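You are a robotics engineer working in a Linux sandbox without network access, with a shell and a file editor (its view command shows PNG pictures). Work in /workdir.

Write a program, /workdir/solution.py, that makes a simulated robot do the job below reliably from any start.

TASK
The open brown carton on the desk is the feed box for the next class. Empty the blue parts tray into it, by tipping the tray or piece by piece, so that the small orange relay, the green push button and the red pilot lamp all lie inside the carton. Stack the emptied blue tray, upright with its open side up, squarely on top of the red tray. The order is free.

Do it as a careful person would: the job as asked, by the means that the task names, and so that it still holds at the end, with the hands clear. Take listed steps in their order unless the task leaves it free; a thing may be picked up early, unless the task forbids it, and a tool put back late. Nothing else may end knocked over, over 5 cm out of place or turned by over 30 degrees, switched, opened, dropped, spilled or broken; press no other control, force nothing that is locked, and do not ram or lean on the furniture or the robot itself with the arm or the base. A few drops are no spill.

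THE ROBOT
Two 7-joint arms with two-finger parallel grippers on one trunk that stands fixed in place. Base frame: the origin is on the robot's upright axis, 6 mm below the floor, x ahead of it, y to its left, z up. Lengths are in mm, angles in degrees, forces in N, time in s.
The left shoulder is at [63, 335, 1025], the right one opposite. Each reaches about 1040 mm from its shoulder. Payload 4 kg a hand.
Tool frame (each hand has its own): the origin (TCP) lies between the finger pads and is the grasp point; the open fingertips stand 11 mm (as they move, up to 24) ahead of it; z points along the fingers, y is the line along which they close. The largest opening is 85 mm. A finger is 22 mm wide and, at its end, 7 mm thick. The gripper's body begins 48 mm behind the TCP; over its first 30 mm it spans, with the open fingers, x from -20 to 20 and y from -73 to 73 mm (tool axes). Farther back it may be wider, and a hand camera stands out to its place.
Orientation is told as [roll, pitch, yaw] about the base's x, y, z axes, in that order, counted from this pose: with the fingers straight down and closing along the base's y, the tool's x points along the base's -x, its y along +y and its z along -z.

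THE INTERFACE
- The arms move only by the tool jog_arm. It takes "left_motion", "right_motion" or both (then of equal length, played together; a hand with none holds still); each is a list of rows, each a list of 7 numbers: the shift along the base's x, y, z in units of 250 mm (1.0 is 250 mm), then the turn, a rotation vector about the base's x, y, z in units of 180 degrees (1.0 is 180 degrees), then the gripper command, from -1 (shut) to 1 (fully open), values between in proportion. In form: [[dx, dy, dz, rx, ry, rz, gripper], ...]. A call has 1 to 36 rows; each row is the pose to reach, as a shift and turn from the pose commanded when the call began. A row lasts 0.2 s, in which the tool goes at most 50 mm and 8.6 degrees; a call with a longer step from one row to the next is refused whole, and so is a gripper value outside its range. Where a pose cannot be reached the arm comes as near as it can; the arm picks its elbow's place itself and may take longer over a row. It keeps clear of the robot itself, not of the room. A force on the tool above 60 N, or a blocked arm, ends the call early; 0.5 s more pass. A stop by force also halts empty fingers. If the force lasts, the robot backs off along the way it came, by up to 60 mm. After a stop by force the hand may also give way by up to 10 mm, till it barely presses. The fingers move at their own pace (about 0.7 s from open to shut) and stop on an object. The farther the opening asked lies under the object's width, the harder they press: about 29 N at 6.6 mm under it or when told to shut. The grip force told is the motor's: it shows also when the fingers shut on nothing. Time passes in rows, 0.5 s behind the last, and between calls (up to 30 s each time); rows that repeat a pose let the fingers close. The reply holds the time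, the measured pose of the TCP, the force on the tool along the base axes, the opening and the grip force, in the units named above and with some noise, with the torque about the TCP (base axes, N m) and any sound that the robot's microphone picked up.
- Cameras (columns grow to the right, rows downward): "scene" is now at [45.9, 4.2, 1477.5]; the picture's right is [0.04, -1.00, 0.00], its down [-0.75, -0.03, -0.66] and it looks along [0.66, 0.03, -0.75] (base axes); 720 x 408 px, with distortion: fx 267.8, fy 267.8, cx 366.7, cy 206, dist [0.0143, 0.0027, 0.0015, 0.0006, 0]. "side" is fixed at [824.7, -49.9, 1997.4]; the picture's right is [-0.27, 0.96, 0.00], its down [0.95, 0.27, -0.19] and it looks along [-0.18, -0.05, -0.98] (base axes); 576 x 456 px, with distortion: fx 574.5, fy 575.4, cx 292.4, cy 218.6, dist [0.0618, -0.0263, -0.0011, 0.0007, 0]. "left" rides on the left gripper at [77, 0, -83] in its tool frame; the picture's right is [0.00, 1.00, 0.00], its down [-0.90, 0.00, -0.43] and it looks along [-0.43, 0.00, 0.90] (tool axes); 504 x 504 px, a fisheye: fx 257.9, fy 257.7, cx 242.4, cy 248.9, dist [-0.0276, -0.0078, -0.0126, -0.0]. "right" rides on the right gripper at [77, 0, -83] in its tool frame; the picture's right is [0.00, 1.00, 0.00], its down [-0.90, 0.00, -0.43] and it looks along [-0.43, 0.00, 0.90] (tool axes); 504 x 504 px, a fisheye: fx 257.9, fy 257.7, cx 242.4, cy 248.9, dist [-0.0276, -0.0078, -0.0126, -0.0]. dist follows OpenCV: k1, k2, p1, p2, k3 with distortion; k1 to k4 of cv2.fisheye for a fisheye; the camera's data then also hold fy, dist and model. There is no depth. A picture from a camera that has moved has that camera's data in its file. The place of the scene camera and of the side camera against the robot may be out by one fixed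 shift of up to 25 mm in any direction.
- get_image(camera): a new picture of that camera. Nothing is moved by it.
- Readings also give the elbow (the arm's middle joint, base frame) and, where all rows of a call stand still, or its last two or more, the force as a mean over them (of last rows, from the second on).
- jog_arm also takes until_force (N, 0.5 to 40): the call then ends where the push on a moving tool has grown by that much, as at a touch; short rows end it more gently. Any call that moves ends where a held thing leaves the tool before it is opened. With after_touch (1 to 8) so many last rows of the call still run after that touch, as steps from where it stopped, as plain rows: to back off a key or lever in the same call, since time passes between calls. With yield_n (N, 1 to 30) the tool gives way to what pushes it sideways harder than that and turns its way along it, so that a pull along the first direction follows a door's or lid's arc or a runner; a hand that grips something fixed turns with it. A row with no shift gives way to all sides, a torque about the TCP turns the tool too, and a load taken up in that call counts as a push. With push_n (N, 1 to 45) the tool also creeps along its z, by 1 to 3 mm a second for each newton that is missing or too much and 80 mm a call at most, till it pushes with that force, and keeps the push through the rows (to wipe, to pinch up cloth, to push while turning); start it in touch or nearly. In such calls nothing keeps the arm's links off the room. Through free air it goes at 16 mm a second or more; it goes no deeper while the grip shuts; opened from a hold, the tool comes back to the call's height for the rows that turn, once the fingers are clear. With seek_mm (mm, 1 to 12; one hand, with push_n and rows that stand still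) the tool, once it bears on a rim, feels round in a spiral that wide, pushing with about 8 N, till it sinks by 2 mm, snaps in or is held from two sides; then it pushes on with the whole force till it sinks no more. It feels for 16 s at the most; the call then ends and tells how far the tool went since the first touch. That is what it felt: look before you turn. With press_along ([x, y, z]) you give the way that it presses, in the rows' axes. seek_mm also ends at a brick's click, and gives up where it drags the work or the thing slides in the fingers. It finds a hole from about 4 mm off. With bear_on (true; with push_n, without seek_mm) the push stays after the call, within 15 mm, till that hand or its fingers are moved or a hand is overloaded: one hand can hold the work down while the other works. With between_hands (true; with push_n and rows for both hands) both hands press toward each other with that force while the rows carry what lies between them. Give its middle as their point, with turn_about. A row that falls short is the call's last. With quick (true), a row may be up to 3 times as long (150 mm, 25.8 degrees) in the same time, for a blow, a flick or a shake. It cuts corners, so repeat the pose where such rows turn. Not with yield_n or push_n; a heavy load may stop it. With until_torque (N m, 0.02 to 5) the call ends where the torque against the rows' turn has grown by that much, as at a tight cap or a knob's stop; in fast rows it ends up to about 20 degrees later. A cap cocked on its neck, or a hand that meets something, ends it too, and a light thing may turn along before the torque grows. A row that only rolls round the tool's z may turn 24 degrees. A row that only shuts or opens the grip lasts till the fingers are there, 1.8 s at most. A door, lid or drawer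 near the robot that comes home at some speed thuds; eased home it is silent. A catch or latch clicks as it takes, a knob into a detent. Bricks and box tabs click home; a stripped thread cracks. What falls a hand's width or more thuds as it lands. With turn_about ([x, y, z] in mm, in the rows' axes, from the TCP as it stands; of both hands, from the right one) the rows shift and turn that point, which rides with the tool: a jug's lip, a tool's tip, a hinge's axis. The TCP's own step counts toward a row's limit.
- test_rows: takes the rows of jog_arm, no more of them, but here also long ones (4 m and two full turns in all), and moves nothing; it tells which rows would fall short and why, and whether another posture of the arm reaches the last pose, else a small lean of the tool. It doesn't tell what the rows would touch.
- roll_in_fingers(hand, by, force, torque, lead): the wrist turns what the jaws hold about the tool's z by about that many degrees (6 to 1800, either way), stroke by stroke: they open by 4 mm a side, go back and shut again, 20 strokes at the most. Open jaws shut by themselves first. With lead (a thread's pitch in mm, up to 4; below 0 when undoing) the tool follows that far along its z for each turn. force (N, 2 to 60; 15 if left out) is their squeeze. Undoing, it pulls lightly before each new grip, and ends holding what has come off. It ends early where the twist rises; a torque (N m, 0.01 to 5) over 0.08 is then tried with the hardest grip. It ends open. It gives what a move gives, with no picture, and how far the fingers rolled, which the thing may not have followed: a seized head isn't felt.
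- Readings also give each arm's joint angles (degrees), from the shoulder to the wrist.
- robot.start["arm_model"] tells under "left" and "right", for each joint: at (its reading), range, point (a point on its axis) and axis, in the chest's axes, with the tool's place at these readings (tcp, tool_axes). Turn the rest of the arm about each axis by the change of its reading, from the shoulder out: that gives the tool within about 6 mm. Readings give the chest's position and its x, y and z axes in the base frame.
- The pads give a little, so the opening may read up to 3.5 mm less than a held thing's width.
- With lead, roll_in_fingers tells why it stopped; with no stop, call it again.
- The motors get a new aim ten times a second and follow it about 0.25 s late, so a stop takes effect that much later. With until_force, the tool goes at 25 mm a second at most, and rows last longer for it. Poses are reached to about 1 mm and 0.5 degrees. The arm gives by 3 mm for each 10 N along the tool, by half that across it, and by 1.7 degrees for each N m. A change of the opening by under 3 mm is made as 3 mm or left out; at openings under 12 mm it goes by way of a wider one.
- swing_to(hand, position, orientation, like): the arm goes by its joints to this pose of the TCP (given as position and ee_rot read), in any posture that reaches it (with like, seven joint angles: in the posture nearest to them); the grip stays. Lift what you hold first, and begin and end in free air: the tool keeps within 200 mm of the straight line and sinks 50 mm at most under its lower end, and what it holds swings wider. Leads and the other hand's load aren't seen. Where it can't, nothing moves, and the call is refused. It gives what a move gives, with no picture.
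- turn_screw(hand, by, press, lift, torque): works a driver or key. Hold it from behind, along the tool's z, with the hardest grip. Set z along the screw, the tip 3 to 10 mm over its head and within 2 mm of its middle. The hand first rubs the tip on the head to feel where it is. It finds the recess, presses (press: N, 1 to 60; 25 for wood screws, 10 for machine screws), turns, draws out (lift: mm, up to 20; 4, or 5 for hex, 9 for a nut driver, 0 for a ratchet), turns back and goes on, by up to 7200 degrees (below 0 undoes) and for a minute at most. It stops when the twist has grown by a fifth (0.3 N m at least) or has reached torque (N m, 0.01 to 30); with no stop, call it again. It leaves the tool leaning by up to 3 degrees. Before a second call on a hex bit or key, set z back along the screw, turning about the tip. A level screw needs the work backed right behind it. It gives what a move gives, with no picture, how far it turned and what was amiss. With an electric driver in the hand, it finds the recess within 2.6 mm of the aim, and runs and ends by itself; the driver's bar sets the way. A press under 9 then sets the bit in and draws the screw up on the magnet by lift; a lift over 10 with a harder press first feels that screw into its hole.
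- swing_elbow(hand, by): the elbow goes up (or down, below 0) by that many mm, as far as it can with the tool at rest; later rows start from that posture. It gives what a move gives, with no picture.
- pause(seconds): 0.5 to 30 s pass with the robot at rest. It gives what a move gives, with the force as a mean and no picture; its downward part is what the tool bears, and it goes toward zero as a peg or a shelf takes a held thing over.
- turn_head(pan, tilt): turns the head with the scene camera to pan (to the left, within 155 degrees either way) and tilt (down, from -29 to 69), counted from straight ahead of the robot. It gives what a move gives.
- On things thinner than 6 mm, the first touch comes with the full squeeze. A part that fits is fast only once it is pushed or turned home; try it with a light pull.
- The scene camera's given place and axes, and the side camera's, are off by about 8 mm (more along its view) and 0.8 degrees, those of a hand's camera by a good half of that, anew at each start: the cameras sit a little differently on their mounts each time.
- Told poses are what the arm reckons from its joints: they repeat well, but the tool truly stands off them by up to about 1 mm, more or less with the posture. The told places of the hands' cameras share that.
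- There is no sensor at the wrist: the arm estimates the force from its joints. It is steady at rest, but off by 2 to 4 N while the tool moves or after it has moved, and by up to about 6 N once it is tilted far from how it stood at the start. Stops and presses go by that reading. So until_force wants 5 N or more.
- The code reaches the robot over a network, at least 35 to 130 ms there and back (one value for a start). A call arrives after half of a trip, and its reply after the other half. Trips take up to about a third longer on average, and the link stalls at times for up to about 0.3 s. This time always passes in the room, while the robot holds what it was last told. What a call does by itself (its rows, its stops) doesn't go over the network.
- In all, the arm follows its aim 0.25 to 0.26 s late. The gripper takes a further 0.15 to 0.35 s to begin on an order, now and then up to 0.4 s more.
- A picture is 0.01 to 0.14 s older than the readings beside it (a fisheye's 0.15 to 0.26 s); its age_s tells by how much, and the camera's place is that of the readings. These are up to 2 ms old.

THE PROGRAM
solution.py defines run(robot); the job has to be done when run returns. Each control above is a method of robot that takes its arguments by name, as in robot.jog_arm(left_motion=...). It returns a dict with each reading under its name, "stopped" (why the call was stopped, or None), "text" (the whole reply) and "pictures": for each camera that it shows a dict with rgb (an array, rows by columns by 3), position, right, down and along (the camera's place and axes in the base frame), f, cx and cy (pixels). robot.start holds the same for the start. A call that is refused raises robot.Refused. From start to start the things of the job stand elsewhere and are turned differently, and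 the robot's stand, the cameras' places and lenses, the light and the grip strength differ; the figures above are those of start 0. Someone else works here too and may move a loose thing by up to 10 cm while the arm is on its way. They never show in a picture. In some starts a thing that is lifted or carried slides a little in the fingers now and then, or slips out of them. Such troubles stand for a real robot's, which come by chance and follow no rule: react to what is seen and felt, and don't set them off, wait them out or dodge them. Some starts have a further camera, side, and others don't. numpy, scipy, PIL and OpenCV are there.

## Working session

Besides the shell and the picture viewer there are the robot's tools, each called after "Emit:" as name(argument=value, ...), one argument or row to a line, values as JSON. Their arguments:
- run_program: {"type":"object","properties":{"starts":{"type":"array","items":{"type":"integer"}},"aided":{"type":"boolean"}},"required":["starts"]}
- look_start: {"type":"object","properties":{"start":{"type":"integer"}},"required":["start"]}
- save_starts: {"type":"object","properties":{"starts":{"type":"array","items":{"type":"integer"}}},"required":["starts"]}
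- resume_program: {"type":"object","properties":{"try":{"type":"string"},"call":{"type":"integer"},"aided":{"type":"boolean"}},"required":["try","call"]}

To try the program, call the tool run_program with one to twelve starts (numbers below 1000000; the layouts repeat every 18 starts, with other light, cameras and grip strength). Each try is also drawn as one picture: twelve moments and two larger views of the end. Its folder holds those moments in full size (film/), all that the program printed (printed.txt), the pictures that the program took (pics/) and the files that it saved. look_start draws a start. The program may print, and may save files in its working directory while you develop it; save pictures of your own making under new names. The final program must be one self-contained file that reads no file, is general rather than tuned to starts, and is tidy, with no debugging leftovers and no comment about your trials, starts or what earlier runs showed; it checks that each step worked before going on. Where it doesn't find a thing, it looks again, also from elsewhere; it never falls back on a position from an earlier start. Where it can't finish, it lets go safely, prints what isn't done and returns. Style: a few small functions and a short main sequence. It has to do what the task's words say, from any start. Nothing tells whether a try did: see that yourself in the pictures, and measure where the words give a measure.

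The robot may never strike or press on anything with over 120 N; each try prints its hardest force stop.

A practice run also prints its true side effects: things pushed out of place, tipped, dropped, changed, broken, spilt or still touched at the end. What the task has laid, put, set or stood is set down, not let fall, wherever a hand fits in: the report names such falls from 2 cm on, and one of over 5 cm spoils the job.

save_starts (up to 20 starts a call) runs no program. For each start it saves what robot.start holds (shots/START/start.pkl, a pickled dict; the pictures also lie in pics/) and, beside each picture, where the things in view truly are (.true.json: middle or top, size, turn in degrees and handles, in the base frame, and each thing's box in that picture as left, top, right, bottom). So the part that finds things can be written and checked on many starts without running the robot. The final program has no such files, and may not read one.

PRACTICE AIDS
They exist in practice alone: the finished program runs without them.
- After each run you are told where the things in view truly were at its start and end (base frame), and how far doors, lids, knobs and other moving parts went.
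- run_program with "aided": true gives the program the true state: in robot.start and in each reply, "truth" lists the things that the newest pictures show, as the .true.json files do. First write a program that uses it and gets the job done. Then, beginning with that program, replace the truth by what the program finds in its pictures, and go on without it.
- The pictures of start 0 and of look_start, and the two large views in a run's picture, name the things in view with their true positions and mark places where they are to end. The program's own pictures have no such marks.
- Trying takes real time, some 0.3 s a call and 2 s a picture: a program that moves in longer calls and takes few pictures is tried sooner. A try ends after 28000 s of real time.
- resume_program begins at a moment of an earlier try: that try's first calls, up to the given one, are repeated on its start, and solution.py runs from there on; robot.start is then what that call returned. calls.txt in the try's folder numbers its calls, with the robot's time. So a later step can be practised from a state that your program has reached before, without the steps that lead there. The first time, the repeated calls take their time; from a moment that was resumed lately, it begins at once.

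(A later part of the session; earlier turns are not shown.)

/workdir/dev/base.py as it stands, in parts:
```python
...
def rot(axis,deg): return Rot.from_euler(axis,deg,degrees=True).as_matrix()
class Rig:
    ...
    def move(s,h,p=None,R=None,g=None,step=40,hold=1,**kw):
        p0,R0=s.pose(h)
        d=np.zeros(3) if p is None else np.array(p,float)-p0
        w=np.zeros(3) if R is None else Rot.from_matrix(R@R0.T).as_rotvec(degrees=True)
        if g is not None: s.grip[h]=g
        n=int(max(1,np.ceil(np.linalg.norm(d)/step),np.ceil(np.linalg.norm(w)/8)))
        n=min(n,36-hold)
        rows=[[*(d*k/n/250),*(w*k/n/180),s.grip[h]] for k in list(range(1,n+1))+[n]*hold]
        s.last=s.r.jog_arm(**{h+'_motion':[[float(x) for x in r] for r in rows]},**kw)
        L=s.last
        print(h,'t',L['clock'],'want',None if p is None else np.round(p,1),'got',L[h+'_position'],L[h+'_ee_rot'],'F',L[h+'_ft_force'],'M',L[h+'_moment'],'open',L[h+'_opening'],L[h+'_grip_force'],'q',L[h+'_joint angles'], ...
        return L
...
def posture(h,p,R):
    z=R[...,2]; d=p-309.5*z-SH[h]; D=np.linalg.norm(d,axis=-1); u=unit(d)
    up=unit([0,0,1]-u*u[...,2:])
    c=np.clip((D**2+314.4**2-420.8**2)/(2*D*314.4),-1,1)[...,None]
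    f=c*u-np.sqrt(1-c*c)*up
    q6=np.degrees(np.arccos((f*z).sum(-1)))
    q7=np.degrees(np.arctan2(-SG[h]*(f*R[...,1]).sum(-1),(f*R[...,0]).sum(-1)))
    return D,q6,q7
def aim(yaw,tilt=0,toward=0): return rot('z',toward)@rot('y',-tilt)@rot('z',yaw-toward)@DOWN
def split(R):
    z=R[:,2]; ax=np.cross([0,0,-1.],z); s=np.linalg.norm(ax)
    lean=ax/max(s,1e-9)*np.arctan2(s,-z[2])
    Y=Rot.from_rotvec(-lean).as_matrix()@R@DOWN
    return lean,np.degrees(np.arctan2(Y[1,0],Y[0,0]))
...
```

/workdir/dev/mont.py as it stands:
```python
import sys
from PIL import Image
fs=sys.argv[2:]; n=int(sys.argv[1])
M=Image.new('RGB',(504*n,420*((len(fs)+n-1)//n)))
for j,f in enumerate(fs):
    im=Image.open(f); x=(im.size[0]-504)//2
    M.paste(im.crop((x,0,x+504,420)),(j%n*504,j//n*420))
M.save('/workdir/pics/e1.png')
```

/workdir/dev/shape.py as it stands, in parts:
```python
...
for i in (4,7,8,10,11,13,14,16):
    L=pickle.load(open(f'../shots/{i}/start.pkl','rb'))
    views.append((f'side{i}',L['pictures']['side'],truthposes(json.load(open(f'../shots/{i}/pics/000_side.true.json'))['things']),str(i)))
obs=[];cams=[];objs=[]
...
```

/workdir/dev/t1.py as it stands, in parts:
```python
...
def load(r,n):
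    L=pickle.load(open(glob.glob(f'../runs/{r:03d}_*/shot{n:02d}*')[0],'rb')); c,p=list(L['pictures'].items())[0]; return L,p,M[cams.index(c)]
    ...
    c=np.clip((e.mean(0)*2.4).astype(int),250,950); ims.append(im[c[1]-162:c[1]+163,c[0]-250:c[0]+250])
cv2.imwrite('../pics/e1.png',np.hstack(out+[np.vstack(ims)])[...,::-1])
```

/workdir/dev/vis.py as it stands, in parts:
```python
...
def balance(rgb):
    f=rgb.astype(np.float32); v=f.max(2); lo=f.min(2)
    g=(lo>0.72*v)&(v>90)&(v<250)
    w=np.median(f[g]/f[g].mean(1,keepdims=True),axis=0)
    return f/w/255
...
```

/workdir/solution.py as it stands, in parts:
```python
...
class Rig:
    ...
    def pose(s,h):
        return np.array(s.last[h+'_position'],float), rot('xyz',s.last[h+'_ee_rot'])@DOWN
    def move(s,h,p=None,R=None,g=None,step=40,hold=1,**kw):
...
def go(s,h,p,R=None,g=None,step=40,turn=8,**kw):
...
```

```bash
cd /workdir/dev; cat > layouts.py <<'E'
import json,glob,numpy as np
def layout(i):
    o={}
    for f in glob.glob(f'/workdir/shots/{i}/pics/*.true.json'):
        for t in json.load(open(f))['things']:
            n={'open carton':'carton','parts tray':'blue' if t['centre'][1]>-100 else 'red','relay':'relay','spare button':'button','pilot lamp':'lamp'}.get(t['name'])
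            if n: o[n]=np.array([*t['centre'][:2],t['foot_top_z'][0],t['yaw']])
    return o
E
cat > t2.py <<'E'
from base import *
from layouts import layout
def plate(a,b,c,s=6):
    a,b,c=map(np.array,(a,b,c)); u=np.linspace(0,1,int(np.linalg.norm(b-a)/s)+2); v=np.linspace(0,1,int(np.linalg.norm(c-a)/(2*s))+2)
    return (a+u[:,None,None]*(b-a)+v[None,:,None]*(c-a)).reshape(-1,3)
X,Y=108,78
P=np.concatenate([plate((-X,-Y,0),(X,-Y,0),(-X,-Y,129)),plate((-X,Y,0),(X,Y,0),(-X,Y,129)),plate((-X,-Y,0),(-X,Y,0),(-X,-Y,129)),plate((X,-Y,0),(X,Y,0),(X,-Y,129)),plate((-X,-Y,129),(X,-Y,129),(-X,-14,164)),plate((-X,Y,129),(33,Y,129),(-X,62,194))]).astype(np.float32)
def hand(w): return [(0,11,w/2+13,0,24),(0,18,w/2+15,0,-18),(0,13,w/2+33,0,-17),(0,13,w/2+42,0,-35),(0,13,w/4+60,0,-52),(0,20,42,0,-48),(0,0,0,38,-98),(-45,12,12,0,-84),(82,16,15,0,-85),(54,16,7,0,-105),(53,13,36,10,-133)]
def travel(Q,w,m):
    t=np.full(Q.shape[:-2],1e3)
    for cx,hx,hy,r,zf in hand(w):
        hit=np.hypot(np.maximum(abs(Q[...,0]-cx)-hx,0),np.maximum(abs(Q[...,1])-hy,0))<r+m
        t=np.minimum(t,np.where(hit,Q[...,2]-zf-m,1e3).min(-1))
    return t
G=np.array([[x,y,130] for x in range(-40,81,10) for y in range(5,60,5)],np.float32)
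import sys
m=float(sys.argv[1]); rows=[]
for tilt in range(0,61,10):
  for tw in (range(0,360,20) if tilt else [0]):
    for yaw in range(0,360,15):
        R=aim(yaw,tilt,tw).astype(np.float32); t=travel((P@R)[None]-(G@R)[:,None],42,m)
        T=G+t[:,None]*R[:,2]; k=T[:,2].argmin(); rows.append([*T[k],yaw,tilt,tw,T[k,2]+24*R[2,2]])
rows=np.array(rows); rows=rows[rows[:,-1].argsort()]; np.set_printoptions(precision=0,suppress=True); np.save(f'rows{m}.npy',rows)
print(m,rows[:6])
for i in range(18):
    c=layout(i)['carton']; s=f'{i} {c[[0,1,3]]}'
    for h in ('left','right'):
      for r in rows:
        p=rot('z',c[3])@r[:3]+c[:3]; R=rot('z',c[3])@aim(*r[3:6]); up=p-R[:,2]*(235-r[2])/-R[2,2]
        if all(D<728 and 20<q6<112 and abs(q7)<160 for D,q6,q7 in (posture(h,p,R),posture(h,up,R))): s+=f' {h} {r}'; break
    print(s)
E
(timeout 550 python3 t2.py 7 > t2a.txt &  timeout 550 python3 t2.py 10 >t2b.txt; wait); cat t2a.txt; cat t2b.txt | sed 's/right.*//'
```

```text
7.0 [[-19.  26.  93. 270.  10.  80.  70.]
 [ 19.  26.  93. 270.  10. 100.  70.]
 [ 15.  24.  93. 270.  10. 140.  70.]
 [-15.  24.  93. 270.  10.  40.  70.]
 [-33.  26.  93. 270.  10. 120.  70.]
 [ 33.  26.  93. 270.  10.  60.  70.]]
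0 [ 704. -119.   92.] left [ -4.  15. 106. 270.  30. 180.  85.] right [ 27.  22. 107. 270.  10. 220.  83.]
1 [689. -63. -17.] left [-12.  32. 102. 270.  20.  40.  79.] right [-19.  26.  93. 270.  10.  80.  70.]
2 [ 695.   40. -110.] left [-19.  26.  93. 270.  10.  80.  70.] right [  9.  15.  99. 270.  20. 180.  76.]
3 [ 761. -250.  -24.] left [  9.  15. 139. 270.  50.   0. 124.] right [-15.  24.  93. 270.  10.  40.  70.]
4 [752. -64.   0.] left [ -1.  15. 105. 270.  20.   0.  83.] right [ 51.  24.  99. 270.  20.  20.  77.]
5 [666. -37.  96.] left [ 14.  15.  98. 270.  10. 180.  74.] right [ 27.  22. 107. 270.  10. 220.  83.]
6 [620. -24.   6.] left [-15.  24.  93. 270.  10.  40.  70.] right [-19.  26.  93. 270.  10.  80.  70.]
7 [707. -33.  14.] left [ -1.  15. 105. 270.  20.   0.  83.] right [-15.  24.  93. 270.  10.  40.  70.]
8 [730. -54.   6.] left [ -1.  15. 105. 270.  20.   0.  83.] right [-15.  24.  93. 270.  10.  40.  70.]
9 [691. -33. -96.] left [-12.  32. 102. 270.  20.  40.  79.] right [ 19.  26.  93. 270.  10. 100.  70.]
10 [ 646. -103.    2.] left [ -1.  15. 105. 270.  20.   0.  83.] right [-19.  26.  93. 270.  10.  80.  70.]
11 [692.  23.   3.] left [  5.  15.  99. 270.  10.   0.  75.] right [-15.  24.  93. 270.  10.  40.  70.]
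12 [ 641. -194.   12.] left [-15.   8. 116. 270.  20. 340.  93.] right [-19.  26.  93. 270.  10.  80.  70.]
13 [ 734. -132.    2.] left [ 19.  15. 114. 270.  30.   0.  93.] right [-15.  24.  93. 270.  10.  40.  70.]
14 [ 638. -198.   84.] left [ -4.  15. 106. 270.  30. 180.  85.] right [ 14.  22.  95. 270.  10. 160.  72.]
15 [ 661. -138.   -3.] left [ -1.  15. 105. 270.  20.   0.  83.] right [-19.  26.  93. 270.  10.  80.  70.]
16 [721. -85. -21.] left [ -1.  15. 105. 270.  20.   0.  83.] right [-19.  26.  93. 270.  10.  80.  70.]
17 [701. -86. 105.] left [  9.  15.  99. 270.  20. 180.  76.] right [ 25.  11. 111. 270.  20. 220.  89.]
10.0 [[ 29.  30.  99. 270.  10. 100.  76.]
 [ -9.  30.  99. 270.  10.  80.  76.]
 [ 27.  30. 100. 270.  10. 120.  77.]
 [ 29.  40. 101. 285.  10. 100.  77.]
 [ 13.  29. 101. 270.  10.  60.  77.]
 [ 31.  40. 102. 285.  10.  80.  78.]]
0 [ 704. -119.   92.] left [ 14.  23. 112. 285.  20. 200.  89.] 
1 [689. -63. -17.] left [-26.  21. 106. 270.  10.  20.  82.] 
2 [ 695.   40. -110.] left [ -3.  36. 106. 270.  20.  40.  84.] 
3 [ 761. -250.  -24.] left [ -7.  20. 139. 270.  40.   0. 120.] 
4 [752. -64.   0.] left [ 17.  33. 116. 270.  30.  20.  96.] 
5 [666. -37.  96.] left [ 26.  32. 104. 285.  10. 160.  80.] 
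6 [620. -24.   6.] left [ -7.  28. 104. 270.  10.  40.  81.] 
7 [707. -33.  14.] left [-28.  13. 115. 270.  10. 320.  91.] 
8 [730. -54.   6.] left [ 17.  33. 116. 270.  30.  20.  96.] 
9 [691. -33. -96.] left [ -3.  36. 106. 270.  20.  40.  84.] 
10 [ 646. -103.    2.] left [-17.  20. 110. 270.  10.   0.  87.] 
11 [692.  23.   3.] left [-26.  21. 106. 270.  10.  20.  82.] 
12 [ 641. -194.   12.] left [-20.   3. 124. 270.  20. 280. 101.] 
13 [ 734. -132.    2.] left [ 37.  11. 136. 270.  30. 340. 115.] 
14 [ 638. -198.   84.] left [ 14.  23. 112. 285.  20. 200.  89.] 
15 [ 661. -138.   -3.] left [ 17.  33. 116. 270.  30.  20.  96.] 
16 [721. -85. -21.] left [ -3.  28. 110. 270.  20.  20.  87.] 
17 [701. -86. 105.] left [ 12.  30. 108. 285.  20. 180.  85.] 
```

Emit:
save_starts(
  starts=[18,19,20,21,22,23,24,25,26,27,28,29,30,31,32,33,34,35],
)

```text
shots/18: start.pkl, pics/000_scene.true.json, pics/000_right.true.json, pics/000_left.true.json, pics/000_side.true.json
shots/19: start.pkl, pics/000_scene.true.json, pics/000_right.true.json, pics/000_left.true.json, pics/000_side.true.json
shots/20: start.pkl, pics/000_scene.true.json, pics/000_right.true.json, pics/000_left.true.json, pics/000_side.true.json
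shots/21: start.pkl, pics/000_scene.true.json, pics/000_right.true.json, pics/000_left.true.json, pics/000_side.true.json
shots/22: start.pkl, pics/000_scene.true.json, pics/000_right.true.json, pics/000_left.true.json, pics/000_side.true.json
shots/23: start.pkl, pics/000_scene.true.json, pics/000_right.true.json, pics/000_left.true.json, pics/000_side.true.json
shots/24: start.pkl, pics/000_scene.true.json, pics/000_right.true.json, pics/000_left.true.json, pics/000_side.true.json
shots/25: start.pkl, pics/000_scene.true.json, pics/000_right.true.json, pics/000_left.true.json, pics/000_side.true.json
shots/26: start.pkl, pics/000_scene.true.json, pics/000_right.true.json, pics/000_left.true.json, pics/000_side.true.json
shots/27: start.pkl, pics/000_scene.true.json, pics/000_right.true.json, pics/000_left.true.json, pics/000_side.true.json
shots/28: start.pkl, pics/000_scene.true.json, pics/000_right.true.json, pics/000_left.true.json, pics/000_side.true.json
shots/29: start.pkl, pics/000_scene.true.json, pics/000_right.true.json, pics/000_left.true.json, pics/000_side.true.json
shots/30: start.pkl, pics/000_scene.true.json, pics/000_right.true.json, pics/000_left.true.json, pics/000_side.true.json
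shots/31: start.pkl, pics/000_scene.true.json, pics/000_right.true.json, pics/000_left.true.json, pics/000_side.true.json
shots/32: start.pkl, pics/000_scene.true.json, pics/000_right.true.json, pics/000_left.true.json, pics/000_side.true.json
shots/33: start.pkl, pics/000_scene.true.json, pics/000_right.true.json, pics/000_left.true.json, pics/000_side.true.json
shots/34: start.pkl, pics/000_scene.true.json, pics/000_right.true.json, pics/000_left.true.json, pics/000_side.true.json
shots/35: start.pkl, pics/000_scene.true.json, pics/000_right.true.json, pics/000_left.true.json, pics/000_side.true.json
```

```bash
cd /workdir/dev; cat > t3.py <<'E'
from vis import *
from layouts import layout
H=np.zeros((360,100));sides=0
for i in range(36):
    L=pickle.load(open(f'../shots/{i}/start.pkl','rb')); sides+='side' in L['pictures']
    for c,p in L['pictures'].items():
        h,s,v=cv2.split(cv2.cvtColor(cv2.GaussianBlur(balance(p['rgb']),(0,0),.8),cv2.COLOR_RGB2HSV))
        k=v>.12
        H+=np.histogram2d((h[k]+40)%360,s[k],(360,100),((0,360),(0,1)))[0]
print('with side',sides, layout(18)['carton'],layout(0)['carton'])
im=cv2.applyColorMap((np.log1p(H.T)/np.log1p(H.max())*300).clip(0,255).astype(np.uint8),cv2.COLORMAP_JET); im=cv2.resize(im,None,fx=4,fy=4,interpolation=cv2.INTER_NEAREST)[:,:1200].copy()
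for a in range(-40,260,20): cv2.putText(im,str(a),((a+40)*4,396),0,.4,(255,255,255)); cv2.line(im,((a+40)*4,0),((a+40)*4,400),(128,128,128))
for a in range(1,10): cv2.putText(im,str(a/10),(0,a*40),0,.4,(255,255,255)); cv2.line(im,(0,a*40),(1440,a*40),(128,128,128))
cv2.imwrite('../pics/e1.png',im)
S={}
for i in range(36):
    L=pickle.load(open(f'../shots/{i}/start.pkl','rb'))
    if 'side' not in L['pictures']: continue
    p=L['pictures']['side']; hsv=cv2.cvtColor(cv2.GaussianBlur(balance(p['rgb']),(0,0),.8),cv2.COLOR_RGB2HSV)
    for t in json.load(open(f'../shots/{i}/pics/000_side.true.json'))['things']:
        h0={'relay':40,'spare button':145,'pilot lamp':-5,'open carton':36}.get(t['name'])
        if h0 is None: continue
        b=t['box']; a=hsv[b[1]:b[3],b[0]:b[2]].reshape(-1,3); a[:,0]=(a[:,0]+40)%360-40; a=a[(abs(a[:,0]-h0)<25)&(a[:,1]>.25)]
        if len(a): S.setdefault(t['name'],[]).append(np.median(a,0))
np.set_printoptions(precision=2,suppress=True)
for k,v in S.items(): print(k,np.min(v,0),np.median(v,0),np.max(v,0))
E
python3 t3.py
```

```text
with side 36 [ 704. -119.  811.   92.] [ 704. -119.  816.   92.]
relay [36.53  0.38  0.82] [39.01  0.47  0.96] [49.42  0.51  1.04]
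open carton [32.18  0.53  0.32] [32.45  0.53  0.4 ] [32.87  0.55  0.54]
spare button [136.29   0.37   0.57] [142.93   0.6    0.67] [148.56   0.66   0.84]
pilot lamp [-6.67  0.69  0.67] [-4.59  0.74  0.81] [-2.25  0.76  0.92]
```

View /workdir/pics/e1.png

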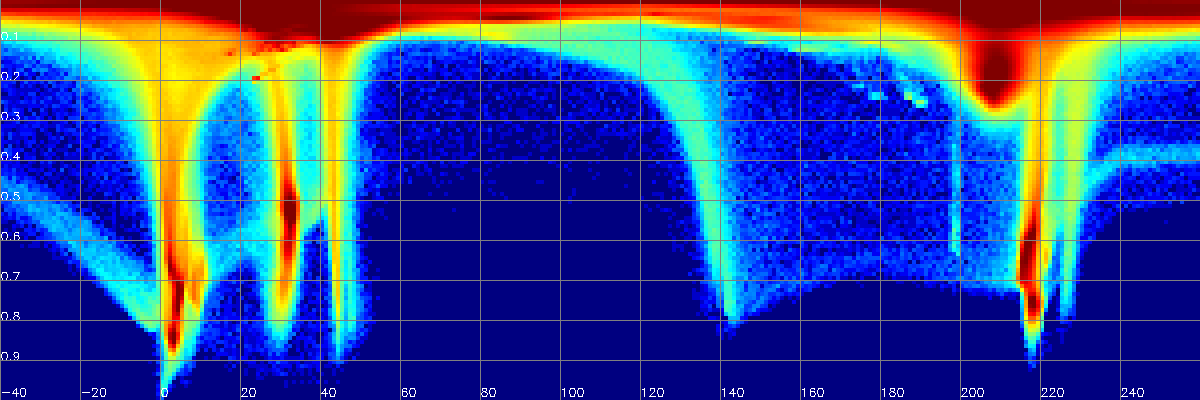

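```bash
cd /workdir/runs/005_start10; ls pics/*left.png | tr '\n' ' '; python3 /workdir/dev/mont.py 3 $(ls pics/*left.png | sed -n '3p;7p;10p'); cd /workdir/dev; python3 -c "
from vis import *
np.set_printoptions(precision=2,suppress=True,linewidth=200)
for f in sorted(glob.glob('../runs/005*/shot*left.pkl'))[2::3]:
    L=pickle.load(open(f,'rb'));p=L['pictures']['left']
    hsv=cv2.cvtColor(cv2.GaussianBlur(balance(p['rgb']),(0,0),.8),cv2.COLOR_RGB2HSV)
    print('white',np.percentile(hsv[...,2],90))
    for t in L['truth']:
        if t['name'] in('relay','open carton'):
            b=t['box']; a=hsv[b[1]:b[3],b[0]:b[2]].reshape(-1,3); a=a[(a[:,1]>.3)&(abs(a[:,0]-35)<20)]; print(t['name'],np.percentile(a,[10,50,80,97],axis=0).T.ravel())
L=pickle.load(open('../runs/003_start0/shot13_left.pkl','rb'));p=L['pictures']['left'];hsv=cv2.cvtColor(cv2.GaussianBlur(balance(p['rgb']),(0,0),.8),cv2.COLOR_RGB2HSV)
print(np.percentile(hsv[...,2],90),hsv[192,225:264:2,2],hsv[208,296:380:2,2])
"
```

```text
pics/000_left.png pics/009_left.png pics/015_left.png pics/021_left.png pics/029_left.png pics/035_left.png pics/041_left.png pics/049_left.png pics/055_left.png pics/061_left.png white 0.80690575Traceback (most recent call last):
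  File "<string>", line 10, in <module>
    b=t['box']; a=hsv[b[1]:b[3],b[0]:b[2]].reshape(-1,3); a=a[(a[:,1]>.3)&(abs(a[:,0]-35)<20)]; print(t['name'],np.percentile(a,[10,50,80,97],axis=0).T.ravel())
      ~^^^^^^^
KeyError: 'box'
```

View /workdir/pics/e1.png

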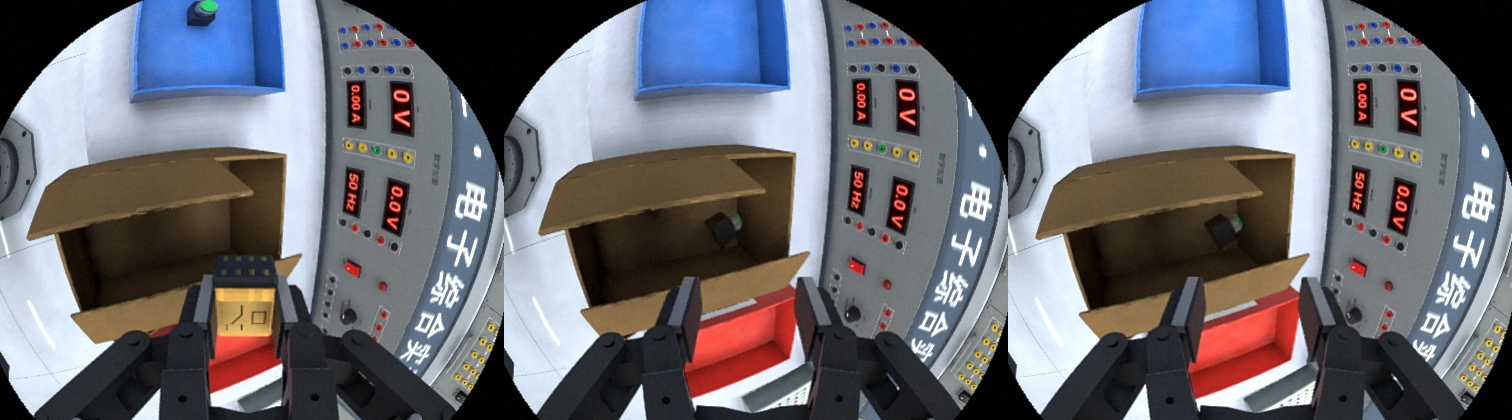

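```bash
cd /workdir/dev; cat > sol.py <<'E'
"""Move the three parts from the blue tray into the carton, then stack the tray on the red one.

Poses are 4 x 4 matrices in the base frame; lengths are in mm, angles in degrees.
"""
from functools import lru_cache
from itertools import product

import cv2
import numpy as np
from numpy.linalg import inv, norm
from scipy.ndimage import map_coordinates
from scipy.optimize import least_squares
from scipy.spatial.transform import Rotation

UP = np.array([0.0, 0.0, 1.0])
FINGERS_DOWN = np.diag([-1.0, 1.0, -1.0])

# Shapes, each about the middle of its own bottom.
TRAY = (130, 90, 70)  # half length, half width, height
CARTON = (110, 80, 130)
FLAPS = [np.array([(-110, -80, 130), (110, -80, 130), (-110, -14, 166), (110, -14, 166)]),
         np.array([(-110, 80, 130), (34, 80, 130), (-113, 61, 196), (34, 63, 196)])]
WALL = 4
BOXES = {"blue tray": TRAY, "red tray": TRAY, "carton": CARTON}
PARTS = ("lamp", "button", "relay")

# Hue, its tolerance, least saturation and range of brightness.
COLOURS = {"blue tray": (219, 14, 0.38, 0.15, 9), "red tray": (2, 14, 0.42, 0.2, 9),
           "carton": (33, 15, 0.3, 0.04, 9), "lamp": (-2, 20, 0.45, 0.25, 9),
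           "button": (140, 35, 0.3, 0.2, 9), "relay": (38, 20, 0.27, 0.72, 9),
           "black": (0, 181, -1, -1, 0.27)}

CARRY_HEIGHT = 225  # of a carried tray's bottom over the desk
TRAVEL_HEIGHT = 265  # of a travelling hand's TCP over the desk
TOUCH = 8  # N


class Unfinished(Exception):
    """A step cannot be done."""


# ---------------------------------------------------------------- geometry

def rot(axes, angles):
    return Rotation.from_euler(axes, angles, degrees=True).as_matrix()


def pose(position=(0, 0, 0), turn=np.eye(3)):
    matrix = np.eye(4)
    matrix[:3, :3], matrix[:3, 3] = turn, position
    return matrix


def offset(six):
    return pose(six[:3], Rotation.from_rotvec(six[3:], degrees=True).as_matrix())


def shifted(frame, shift):
    return pose(shift) @ frame


def backed(tool, distance):
    return tool @ pose((0, 0, -distance))


def backed_to(tool, height):
    return backed(tool, max(0, (tool[2, 3] - height) / tool[2, 2]))


def apply(frame, points):
    return np.asarray(points) @ frame[:3, :3].T + frame[:3, 3]


def unit(vectors):
    return vectors / (norm(vectors, axis=-1, keepdims=True) + 1e-12)


def wrap(angle):
    return (angle + 180) % 360 - 180


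def bearing(vector):
    return np.degrees(np.arctan2(vector[1], vector[0]))


def aim(yaw, lean=0, toward=0):
    """Fingers down and turned by yaw, then leant so that they point toward a bearing."""
    return rot("zyz", (yaw - toward, -lean, toward)) @ FINGERS_DOWN


def corners(size):
    return np.array(list(product((-size[0], size[0]), (-size[1], size[1]), (0, size[2]))))


def apart(a, b):
    """How far the corners of a tray-sized box move between two poses."""
    return norm(apply(a, corners(TRAY)) - apply(b, corners(TRAY)), axis=1).max()


@lru_cache(None)
def surface(name):
    """Points all over the walls and flaps of a box."""
    x, y, z = np.array(BOXES[name]) - WALL / 2
    foot = np.array([(x, y, 0), (x, -y, 0), (-x, -y, 0), (-x, y, 0)])
    plates = [(a, b, a + z * UP, b + z * UP) for a, b in zip(foot, np.roll(foot, 1, 0))]
    return np.concatenate([np.linspace(np.linspace(a, b, 40), np.linspace(c, d, 40), 9)
                           for a, b, c, d in plates + FLAPS * (name == "carton")]).reshape(-1, 3)


# ---------------------------------------------------------------- seeing

class View:
    """One picture, white-balanced, with the means to turn pixels into rays."""

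    def __init__(self, bench, camera):
        picture = bench.robot.get_image(camera=camera)["pictures"][camera]
        self.camera, self.mounts = camera, bench.mounts
        self.told = pose(picture["position"],
                         np.array([picture[axis] for axis in ("right", "down", "along")]).T)
        self.model = cv2.fisheye if picture.get("model") == "fisheye" else cv2
        self.focal = picture["f"]
        self.lens = (np.array([[self.focal, 0, picture["cx"]],
                               [0, picture.get("fy", self.focal), picture["cy"]], [0, 0, 1.0]]),
                     np.array(picture.get("dist", np.zeros(4)), float))
        rgb = picture["rgb"].astype(np.float32)
        grey = rgb[(rgb.min(2) > 0.72 * rgb.max(2)) & (rgb.max(2) > 60) & (rgb.max(2) < 252)]
        cast = np.median(grey / grey.mean(1, keepdims=True), axis=0)
        self.rgb = (rgb / cast / np.percentile(grey.mean(1), 90)).astype(np.float32)
        self.hsv = cv2.cvtColor(cv2.GaussianBlur(self.rgb, (0, 0), 0.8), cv2.COLOR_RGB2HSV)

    @property
    def frame(self):
        return self.told @ self.mounts[self.camera]

    def distance(self, point):
        return norm(point - self.told[:3, 3])

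    def rays(self, pixels):
        flat = self.model.undistortPoints(np.array(pixels, float).reshape(-1, 1, 2), *self.lens)
        return unit(np.c_[flat[:, 0], np.ones(len(flat))])

    def on_level(self, pixels, height):
        rays = self.rays(pixels) @ self.frame[:3, :3].T
        return self.frame[:3, 3] + rays * (height - self.frame[2, 3]) / rays[:, 2:].clip(max=-0.01)

    def pixels(self, points):
        local = apply(inv(self.frame), points).reshape(-1, 1, 3)
        local[..., 2] = local[..., 2].clip(min=1)
        return self.model.projectPoints(local, np.zeros(3), np.zeros(3), *self.lens)[0][:, 0]

    def mask(self, colour):
        hue, tolerance, saturation, darkest, brightest = COLOURS[colour]
        h, s, v = cv2.split(self.hsv)
        mask = (abs(wrap(h - hue)) < tolerance) & (s > saturation) & (v > darkest) & (v < brightest)
        return cv2.morphologyEx(mask.astype(np.uint8), cv2.MORPH_OPEN, np.ones((3, 3), np.uint8))

    def blobs(self, mask, height):
        """The area (square mm), place and contour of each patch, as if it lay at a height."""
        for contour in cv2.findContours(mask, cv2.RETR_EXTERNAL, cv2.CHAIN_APPROX_NONE)[0]:
            place = self.on_level(contour[:, 0].mean(0), height)[0]
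            area = cv2.contourArea(contour) + len(contour) / 2
            yield area * (self.distance(place) / self.focal) ** 2, place, contour[:, 0]

    def edge(self, contour):
        """The contour to a fraction of a pixel, where it borders on grey background."""
        along = unit(np.roll(contour, -3, 0) - np.roll(contour, 3, 0))
        outward, steps = along[:, ::-1] * (-1, 1), np.arange(-3, 4.1, 0.5)
        x, y = (contour[:, None] + steps[:, None] * outward[:, None]).transpose(2, 0, 1)
        profile = np.stack([map_coordinates(c, (y, x), order=1) for c in cv2.split(self.rgb)], -1)
        slope = norm(np.diff(profile, axis=1), axis=2)
        weight = (slope - 0.4 * slope.max(1, keepdims=True)).clip(min=1e-9)
        exact = contour + outward * (weight @ (steps[1:] - 0.25) / weight.sum(1))[:, None]
        beyond = profile[:, -1]
        return exact[beyond.min(1) > np.maximum(0.3, 0.65 * beyond.max(1))]

    def outline(self, name, near):
        """Rays that graze the box that stands somewhere near a place."""
        edges = [self.edge(contour)[::1 + len(contour) // 300]
                 for area, place, contour in self.blobs(self.mask(name), near[2] + 35)
                 if area > 2000 and norm((place - near)[:2]) < 320]
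        pixels = np.concatenate(edges + [np.zeros((0, 2))])
        if self.camera != "scene":
            fingers = self.pixels(apply(self.told, (0, 45, 105)))
            pixels = pixels[norm(pixels - fingers, axis=1) > 110]
        return self.rays(pixels) if len(pixels) > 20 else None


def outside_hull(rays, vertices):
    """By what angle (radians) each ray passes outside a convex body."""
    planes = unit(np.cross(vertices[:, None], vertices)[~np.eye(len(vertices), dtype=bool)])
    return (rays @ planes[(planes @ vertices.T).max(1) < 1e-6].T).max(1)


def misfit(name, frame, outlines):
    """How far seen outlines lie outside the box at that pose, in units of their noise."""
    bodies = [corners(BOXES[name])] + FLAPS * (name == "carton")
    errors = []
    for view, rays in outlines:
        local, distance = inv(view.frame) @ frame, view.distance(frame[:3, 3])
        angle = np.min([outside_hull(rays, apply(local, body)) for body in bodies], axis=0)
        errors.append(angle * distance / (0.5 + distance / 700))
    return np.concatenate(errors)


def solve(errors, spreads, scales):
    """Least squares that discounts outliers, ever more sharply, for unknowns near zero."""
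    def cost(x, scale):
        e = errors(x * spreads)
        return np.r_[np.sign(e) * scale * np.sqrt(np.log1p((e / scale) ** 2)), 3 * x]

    x = np.zeros(len(spreads))
    for scale in scales:
        x = least_squares(cost, x, args=(scale,), max_nfev=15, ftol=1e-4).x
    return x * spreads


def fit(name, guess, outlines, scales, spreads):
    """The pose near a guess that explains the outlines best, and how well it does (up to 1)."""
    frame = guess @ offset(solve(lambda x: misfit(name, guess @ offset(x), outlines),
                                 np.array(spreads), scales))
    errors = misfit(name, frame, outlines)
    return np.mean(abs(errors) < 2 * scales[-1]) - np.mean(errors > 4 * scales[-1]), frame


class Bench:
    """What is known of the desk, the boxes on it and the cameras that see them."""

    def __init__(self, robot):
        self.robot = robot
        self.mounts = {camera: np.eye(4) for camera in ("scene", "left", "right")}
        self.boxes = {}
        self.desk = 800.0  # a usual desk's height, until it is measured
        self.console = None  # on the foot of the instrument panel, x pointing into it

    def outlines(self, name, views):
        found = [(view, view.outline(name, self.boxes[name][:3, 3])) for view in views]
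        return [(view, rays) for view, rays in found if rays is not None]

    def search(self, name, views, rise=0.01, noise=1):
        """Fit a box from scratch, beginning at the largest patch of its colour."""
        patches = [(area, *place[:2]) for view in views
                   for area, place, _ in view.blobs(view.mask(name), self.desk + BOXES[name][2] / 2)
                   if area > 5000 and 300 < place[0] < 1100 and abs(place[1]) < 900]
        if not patches:
            return 0, None
        place = np.array([*max(patches)[1:], self.desk])
        found = [(view, view.outline(name, place)) for view in views]
        outlines = [(view, rays) for view, rays in found if rays is not None]
        fits = [fit(name, pose(place, rot("z", yaw)), outlines, (15, noise),
                    (100, 100, rise, 0.001, 0.001, 50))
                for yaw in range(0, 360 if name == "carton" else 180, 45) if outlines]
        return max(fits, key=lambda result: result[0], default=(0, None))

    def track(self, name, views):
        """Bring a box's pose up to date; tell whether the views bear it out."""
        free = name == "blue tray"
        spreads = (5, 5, 3, 1.5, 1.5, 3) if free else (5, 5, 0.01, 0.001, 0.001, 3)
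        outlines = self.outlines(name, views)
        if not outlines:
            return False
        quality, frame = fit(name, self.boxes[name], outlines, (3, 1), spreads)
        if quality < 0.7:
            others = [fit(name, self.boxes[name], outlines, (30, 6, 1), 20 * np.array(spreads)),
                      self.search(name, views)]
            better = max(others, key=lambda result: result[0])
            if better[0] > quality + 0.15:
                quality, frame = better
        if quality > 0.35:
            self.boxes[name] = frame
        return quality > 0.35

    def look(self, *hands):
        """Look with the head and these hands; tell how far any box is from where it was."""
        before = dict(self.boxes)
        self.views = [View(self, camera) for camera in ("scene", *(hand.side for hand in hands))]
        self.seen = {name for name in BOXES if self.track(name, self.views)}
        return max(apart(before[name], self.boxes[name]) for name in BOXES)

    def calibrate(self, views):
        """Fit the camera mounts, the desk's height and the boxes to all views together."""
        outlines = {name: self.outlines(name, views) for name in BOXES}
        guesses = {name: shifted(box, (self.desk - box[2, 3]) * UP)
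                   for name, box in self.boxes.items()}

        def errors(x):
            self.mounts.update(zip(self.mounts, map(offset, x[:18].reshape(3, 6))))
            for name, (dx, dy, turn) in zip(BOXES, x[19:].reshape(3, 3)):
                self.boxes[name] = guesses[name] @ offset((dx, dy, x[18], 0, 0, turn))
            return np.concatenate([misfit(name, self.boxes[name], outlines[name]) for name in BOXES])

        spreads = np.r_[np.repeat((20, 0.8, 4, 0.4, 4, 0.4), 3), 30, (50, 50, 20) * 3]
        errors(solve(errors, spreads, (20, 4, 1, 0.5)))
        self.desk = self.boxes["carton"][2, 3]

    def find_console(self, views):
        """The panel begins behind the boxes, on the line where the light desk turns dark."""
        def contrast(frame):
            total = 0
            for view in views:
                sides = [apply(frame, np.linspace((x, -600, 0), (x, 500, 0), 60)) for x in (-6, 6)]
                near, far = (map_coordinates(view.hsv[..., 2], view.pixels(side).T[::-1], order=0)
                             for side in sides)
                total += ((near > 0.7) & (far > 0.1) & (far < 0.65 * near)).sum()
            return total

        lines = [pose(self.desk * UP, rot("z", turn)) @ pose((distance, 0, 0))
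                 for turn in np.arange(-15, 15.1, 0.75) for distance in range(650, 1250, 6)]
        behind = np.concatenate([apply(self.boxes[name], corners(BOXES[name])) for name in BOXES])
        self.console = max((line for line in lines if apply(inv(line), behind)[:, 0].max() < 10),
                           key=contrast)

    def obstacles(self, *names):
        """Points on these boxes and on a plane just in front of the panel's knobs."""
        panel = np.array(list(product([-15], range(-900, 900, 20), range(0, 400, 25))))
        return np.concatenate([apply(self.boxes[name], surface(name)) for name in names]
                              + [apply(self.console, panel)])

    def within(self, name, place):
        return (abs(apply(inv(self.boxes[name]), place)[:2]) < BOXES[name][:2]).all()

    def spot(self, part, view):
        """The outline of a part, with its black body, as points at its middle's height."""
        level = self.desk + 20
        colour = view.mask(part)
        heads = [(self.within("blue tray", place), area, *contour.mean(0))
                 for area, place, contour in view.blobs(colour, level)
                 if 100 < area < 2500 and -480 < apply(inv(self.console), place)[0] < -5
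                 and abs(place[1]) < 800 and not self.within("red tray", place)]
        if not heads:
            return None
        head = np.array(max(heads)[2:])
        radius = 45 * view.focal / view.distance(view.on_level(head, level)[0])
        around = cv2.circle(np.zeros_like(colour), head.round().astype(int), round(radius), 1, -1)
        body = view.mask("black") & (1 - view.mask("carton"))
        whole = cv2.morphologyEx((colour | body) & around, cv2.MORPH_CLOSE,
                                 np.ones((2 * round(radius / 10) + 1,) * 2, np.uint8))
        contour = min((blob[2] for blob in view.blobs(whole, level)),
                      key=lambda contour: norm(contour.mean(0) - head))
        return view.on_level(contour, level)


# ---------------------------------------------------------------- moving

def hand_gaps(tool, opening, points):
    """How far the points lie beside and ahead of each block of the hand."""
    half = opening / 2
    # Middle x, half x, half y, rounding and front z of: fingers, inner links, outer links
    # (in three steps), palm, body, connector, camera, its strut, wrist module.
    x, half_x, half_y, rounding, front = np.array([
        (0, 11, half + 13, 0, 24), (0, 18, half + 15, 0, -18), (0, 13, half + 33, 0, -17),
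        (0, 13, min(half + 42, 73), 0, -35), (0, 13, min(half / 2 + 60, 74), 0, -52),
        (0, 20, 42, 0, -48), (0, 0, 0, 38, -98), (-45, 12, 12, 0, -84), (82, 16, 15, 0, -85),
        (54, 16, 7, 0, -105), (53, 13, 36, 10, -133)], np.float32).T[..., None]
    local = apply(inv(tool), points).astype(np.float32)
    px, py, pz = local[(abs(local - (20, 0, 0)) < (105, 100, 350)).all(1)].T
    beside = np.hypot((abs(px - x) - half_x).clip(min=0), (abs(py) - half_y).clip(min=0))
    return (beside - rounding).clip(min=0), pz - front


def clearance(tool, opening, points):
    """The least gap, counted up to 25 mm, while the hand comes in along its fingers."""
    beside, ahead = hand_gaps(tool, opening, points)
    return np.hypot(beside, ahead.clip(min=0)).min(initial=25)


def lean_and_yaw(tool):
    axis = np.cross(-UP, tool[:3, 2])
    lean = unit(axis) * np.degrees(np.arctan2(norm(axis), -tool[2, 2]))
    return lean, bearing(-(offset(np.r_[0, 0, 0, -lean]) @ tool)[:3, 0])


class Hand:
    """One arm with its gripper."""

    def __init__(self, robot, side):
        self.robot, self.side, self.sign = robot, side, 1 if side == "left" else -1
        self.shoulder = np.array([60, 330 * self.sign, 1025])
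        self.reply, self.asked = robot.start, 85
        self.load = None  # pose of a held tray in the tool's frame

    def read(self, name):
        return self.reply[f"{self.side}_{name}"]

    @property
    def tool(self):
        return pose(self.read("position"), rot("xyz", self.read("ee_rot")) @ FINGERS_DOWN)

    def posture(self, tool):
        """With the elbow up: the span from shoulder to wrist, the wrist's bend and its roll."""
        upper, fore, wrist = 420.8, 314.4, 309.5
        line = apply(tool, (0, 0, -wrist)) - self.shoulder
        span, line = norm(line), unit(line)
        angle = np.arccos(np.clip((span**2 + fore**2 - upper**2) / (2 * span * fore), -1, 1))
        x, y, z = (np.cos(angle) * line - np.sin(angle) * unit(UP - line * line[2])) @ tool[:3, :3]
        return span, bearing((z, np.hypot(x, y))), bearing((x, -self.sign * y))

    def slack(self, *tools):
        """How well the arm reaches all these poses; below 0 it does not."""
        return min(min(728 - span, span - 300, 2 * (113 - bend), 2 * (bend - 18), 157 - abs(roll))
                   for span, bend, roll in map(self.posture, tools))

    def path(self, start, end, pivot=(0, 0, 0), step=40, turn_step=8):
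        """Poses that take the pivot along a straight line, turning the way the wrist can."""
        (lean0, yaw0), (lean1, yaw1) = lean_and_yaw(start), lean_and_yaw(end)
        turn = self.sign * (self.posture(start)[2] - self.posture(end)[2])
        turn += wrap(yaw1 - yaw0 - turn)
        a, b = apply(start, pivot), apply(end, pivot)
        count = 1 + int(max(norm(b - a) / step, (abs(turn) + norm(lean1 - lean0)) / turn_step))
        return [offset(np.r_[a + t * (b - a), lean0 + t * (lean1 - lean0)])
                @ pose(turn=aim(yaw0 + t * turn)) @ pose(-np.array(pivot))
                for t in np.arange(1, count + 1) / count]

    def follow(self, tools, **options):
        """Go through the poses and settle; tell whether the hand got there."""
        tools = tools + tools[-1:]
        for first in range(0, len(tools), 36):
            start = tools[first - 1] if first else self.tool
            rows = [np.r_[(tool - start)[:3, 3] / 250,
                          Rotation.from_matrix(tool[:3, :3] @ start[:3, :3].T).as_rotvec() / np.pi,
                          self.asked / 42.5 - 1].tolist() for tool in tools[first:first + 36]]
            self.reply = self.robot.jog_arm(**{f"{self.side}_motion": rows}, **options)
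            if self.reply["stopped"]:
                return False
        return apart(self.tool, tools[-1]) < 8

    def move(self, tool):
        return self.follow(self.path(self.tool, tool))

    def feel(self, tool, step=5):
        """Move slowly and stop at a touch."""
        return self.follow(self.path(self.tool, tool, step=step), until_force=TOUCH)

    def grip(self, opening):
        self.asked = min(opening, 85)
        self.follow([self.tool] * 3)

    def holds(self, least):
        return self.asked == 0 and self.read("opening") > least

    def withdraw(self, bench):
        """Back out along the fingers to the height for travel, or as far as the arm goes."""
        top = backed_to(self.tool, bench.desk + TRAVEL_HEIGHT)
        straight = [tool for tool in self.path(self.tool, top, step=25) if self.slack(tool) > -4]
        self.follow(straight + self.path(([self.tool] + straight)[-1], self.drawn_in(top)))

    def drawn_in(self, tool):
        """The pose, shifted on the level toward the shoulder until the arm is long enough."""
        inward = 5 * unit((self.shoulder - tool[:3, 3]) * (1, 1, 0))
        for _ in range(80):
            span, bend, _ = self.posture(tool)
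            if span > 730 or bend > 114:
                tool = shifted(tool, inward)
        return tool

    def park(self):
        self.move(pose((400, 450 * self.sign, 1130), aim(180, 10)))

    def gaze(self, bench, place, back=0, lean=30, spin=180):
        """At the height for travel, put the camera over a place, or by so much short of it."""
        line = (place - self.shoulder) * (1, 1, 0)
        turn = aim(bearing(line) + spin, lean, bearing(line))
        x, y, _ = place - back * unit(line) - turn @ (77, 0, -83)
        self.move(self.drawn_in(pose((x, y, bench.desk + TRAVEL_HEIGHT), turn)))


# ---------------------------------------------------------------- survey

def glance(bench):
    """Find the three boxes roughly, with the head."""
    bench.boxes.clear()
    for pan in (0, 30, -30):
        bench.robot.turn_head(pan=pan, tilt=42)
        view = View(bench, "scene")
        for name in BOXES.keys() - bench.boxes.keys():
            quality, frame = bench.search(name, [view], rise=30, noise=2)
            if quality > 0.5:
                bench.boxes[name] = frame
        if len(bench.boxes) == len(BOXES):
            middle = np.mean([box[:3, 3] for box in bench.boxes.values()], axis=0)
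            bench.desk = middle[2]
            bench.robot.turn_head(pan=float(bearing(middle)), tilt=42)
            return
    raise Unfinished("cannot find the " + " or the ".join(BOXES.keys() - bench.boxes.keys()))


def survey(bench, hands):
    """Look at the boxes from several sides, which also tells how the cameras really sit."""
    for _ in range(3):
        glance(bench)
        bench.desk += 25
        views = [View(bench, "scene")]
        for hand in hands:
            place = min((box[:3, 3] for box in bench.boxes.values()),
                        key=lambda place: -hand.sign * place[1])
            place = 0.75 * place + 0.25 * bench.boxes["carton"][:3, 3]
            for back, lean, spin in ((130, 5, 90), (230, 45, 270), (40, 25, 180)):
                hand.gaze(bench, place, back, lean, spin * hand.sign)
                views.append(View(bench, hand.side))
            hand.park()
        views.append(View(bench, "scene"))
        for name in BOXES:
            quality, frame = bench.search(name, views[1:-1], rise=50, noise=6)
            if quality > 0.3:
                bench.boxes[name] = frame
        bench.desk = np.mean([box[2, 3] for box in bench.boxes.values()])
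        bench.calibrate(views)
        if all(np.mean(misfit(name, bench.boxes[name], [outline]) > 3) < 0.15 for name in BOXES
               for outline in bench.outlines(name, [views[0], views[-1]])):
            bench.find_console(views[1:])
            return
    raise Unfinished("the views of the desk do not agree")

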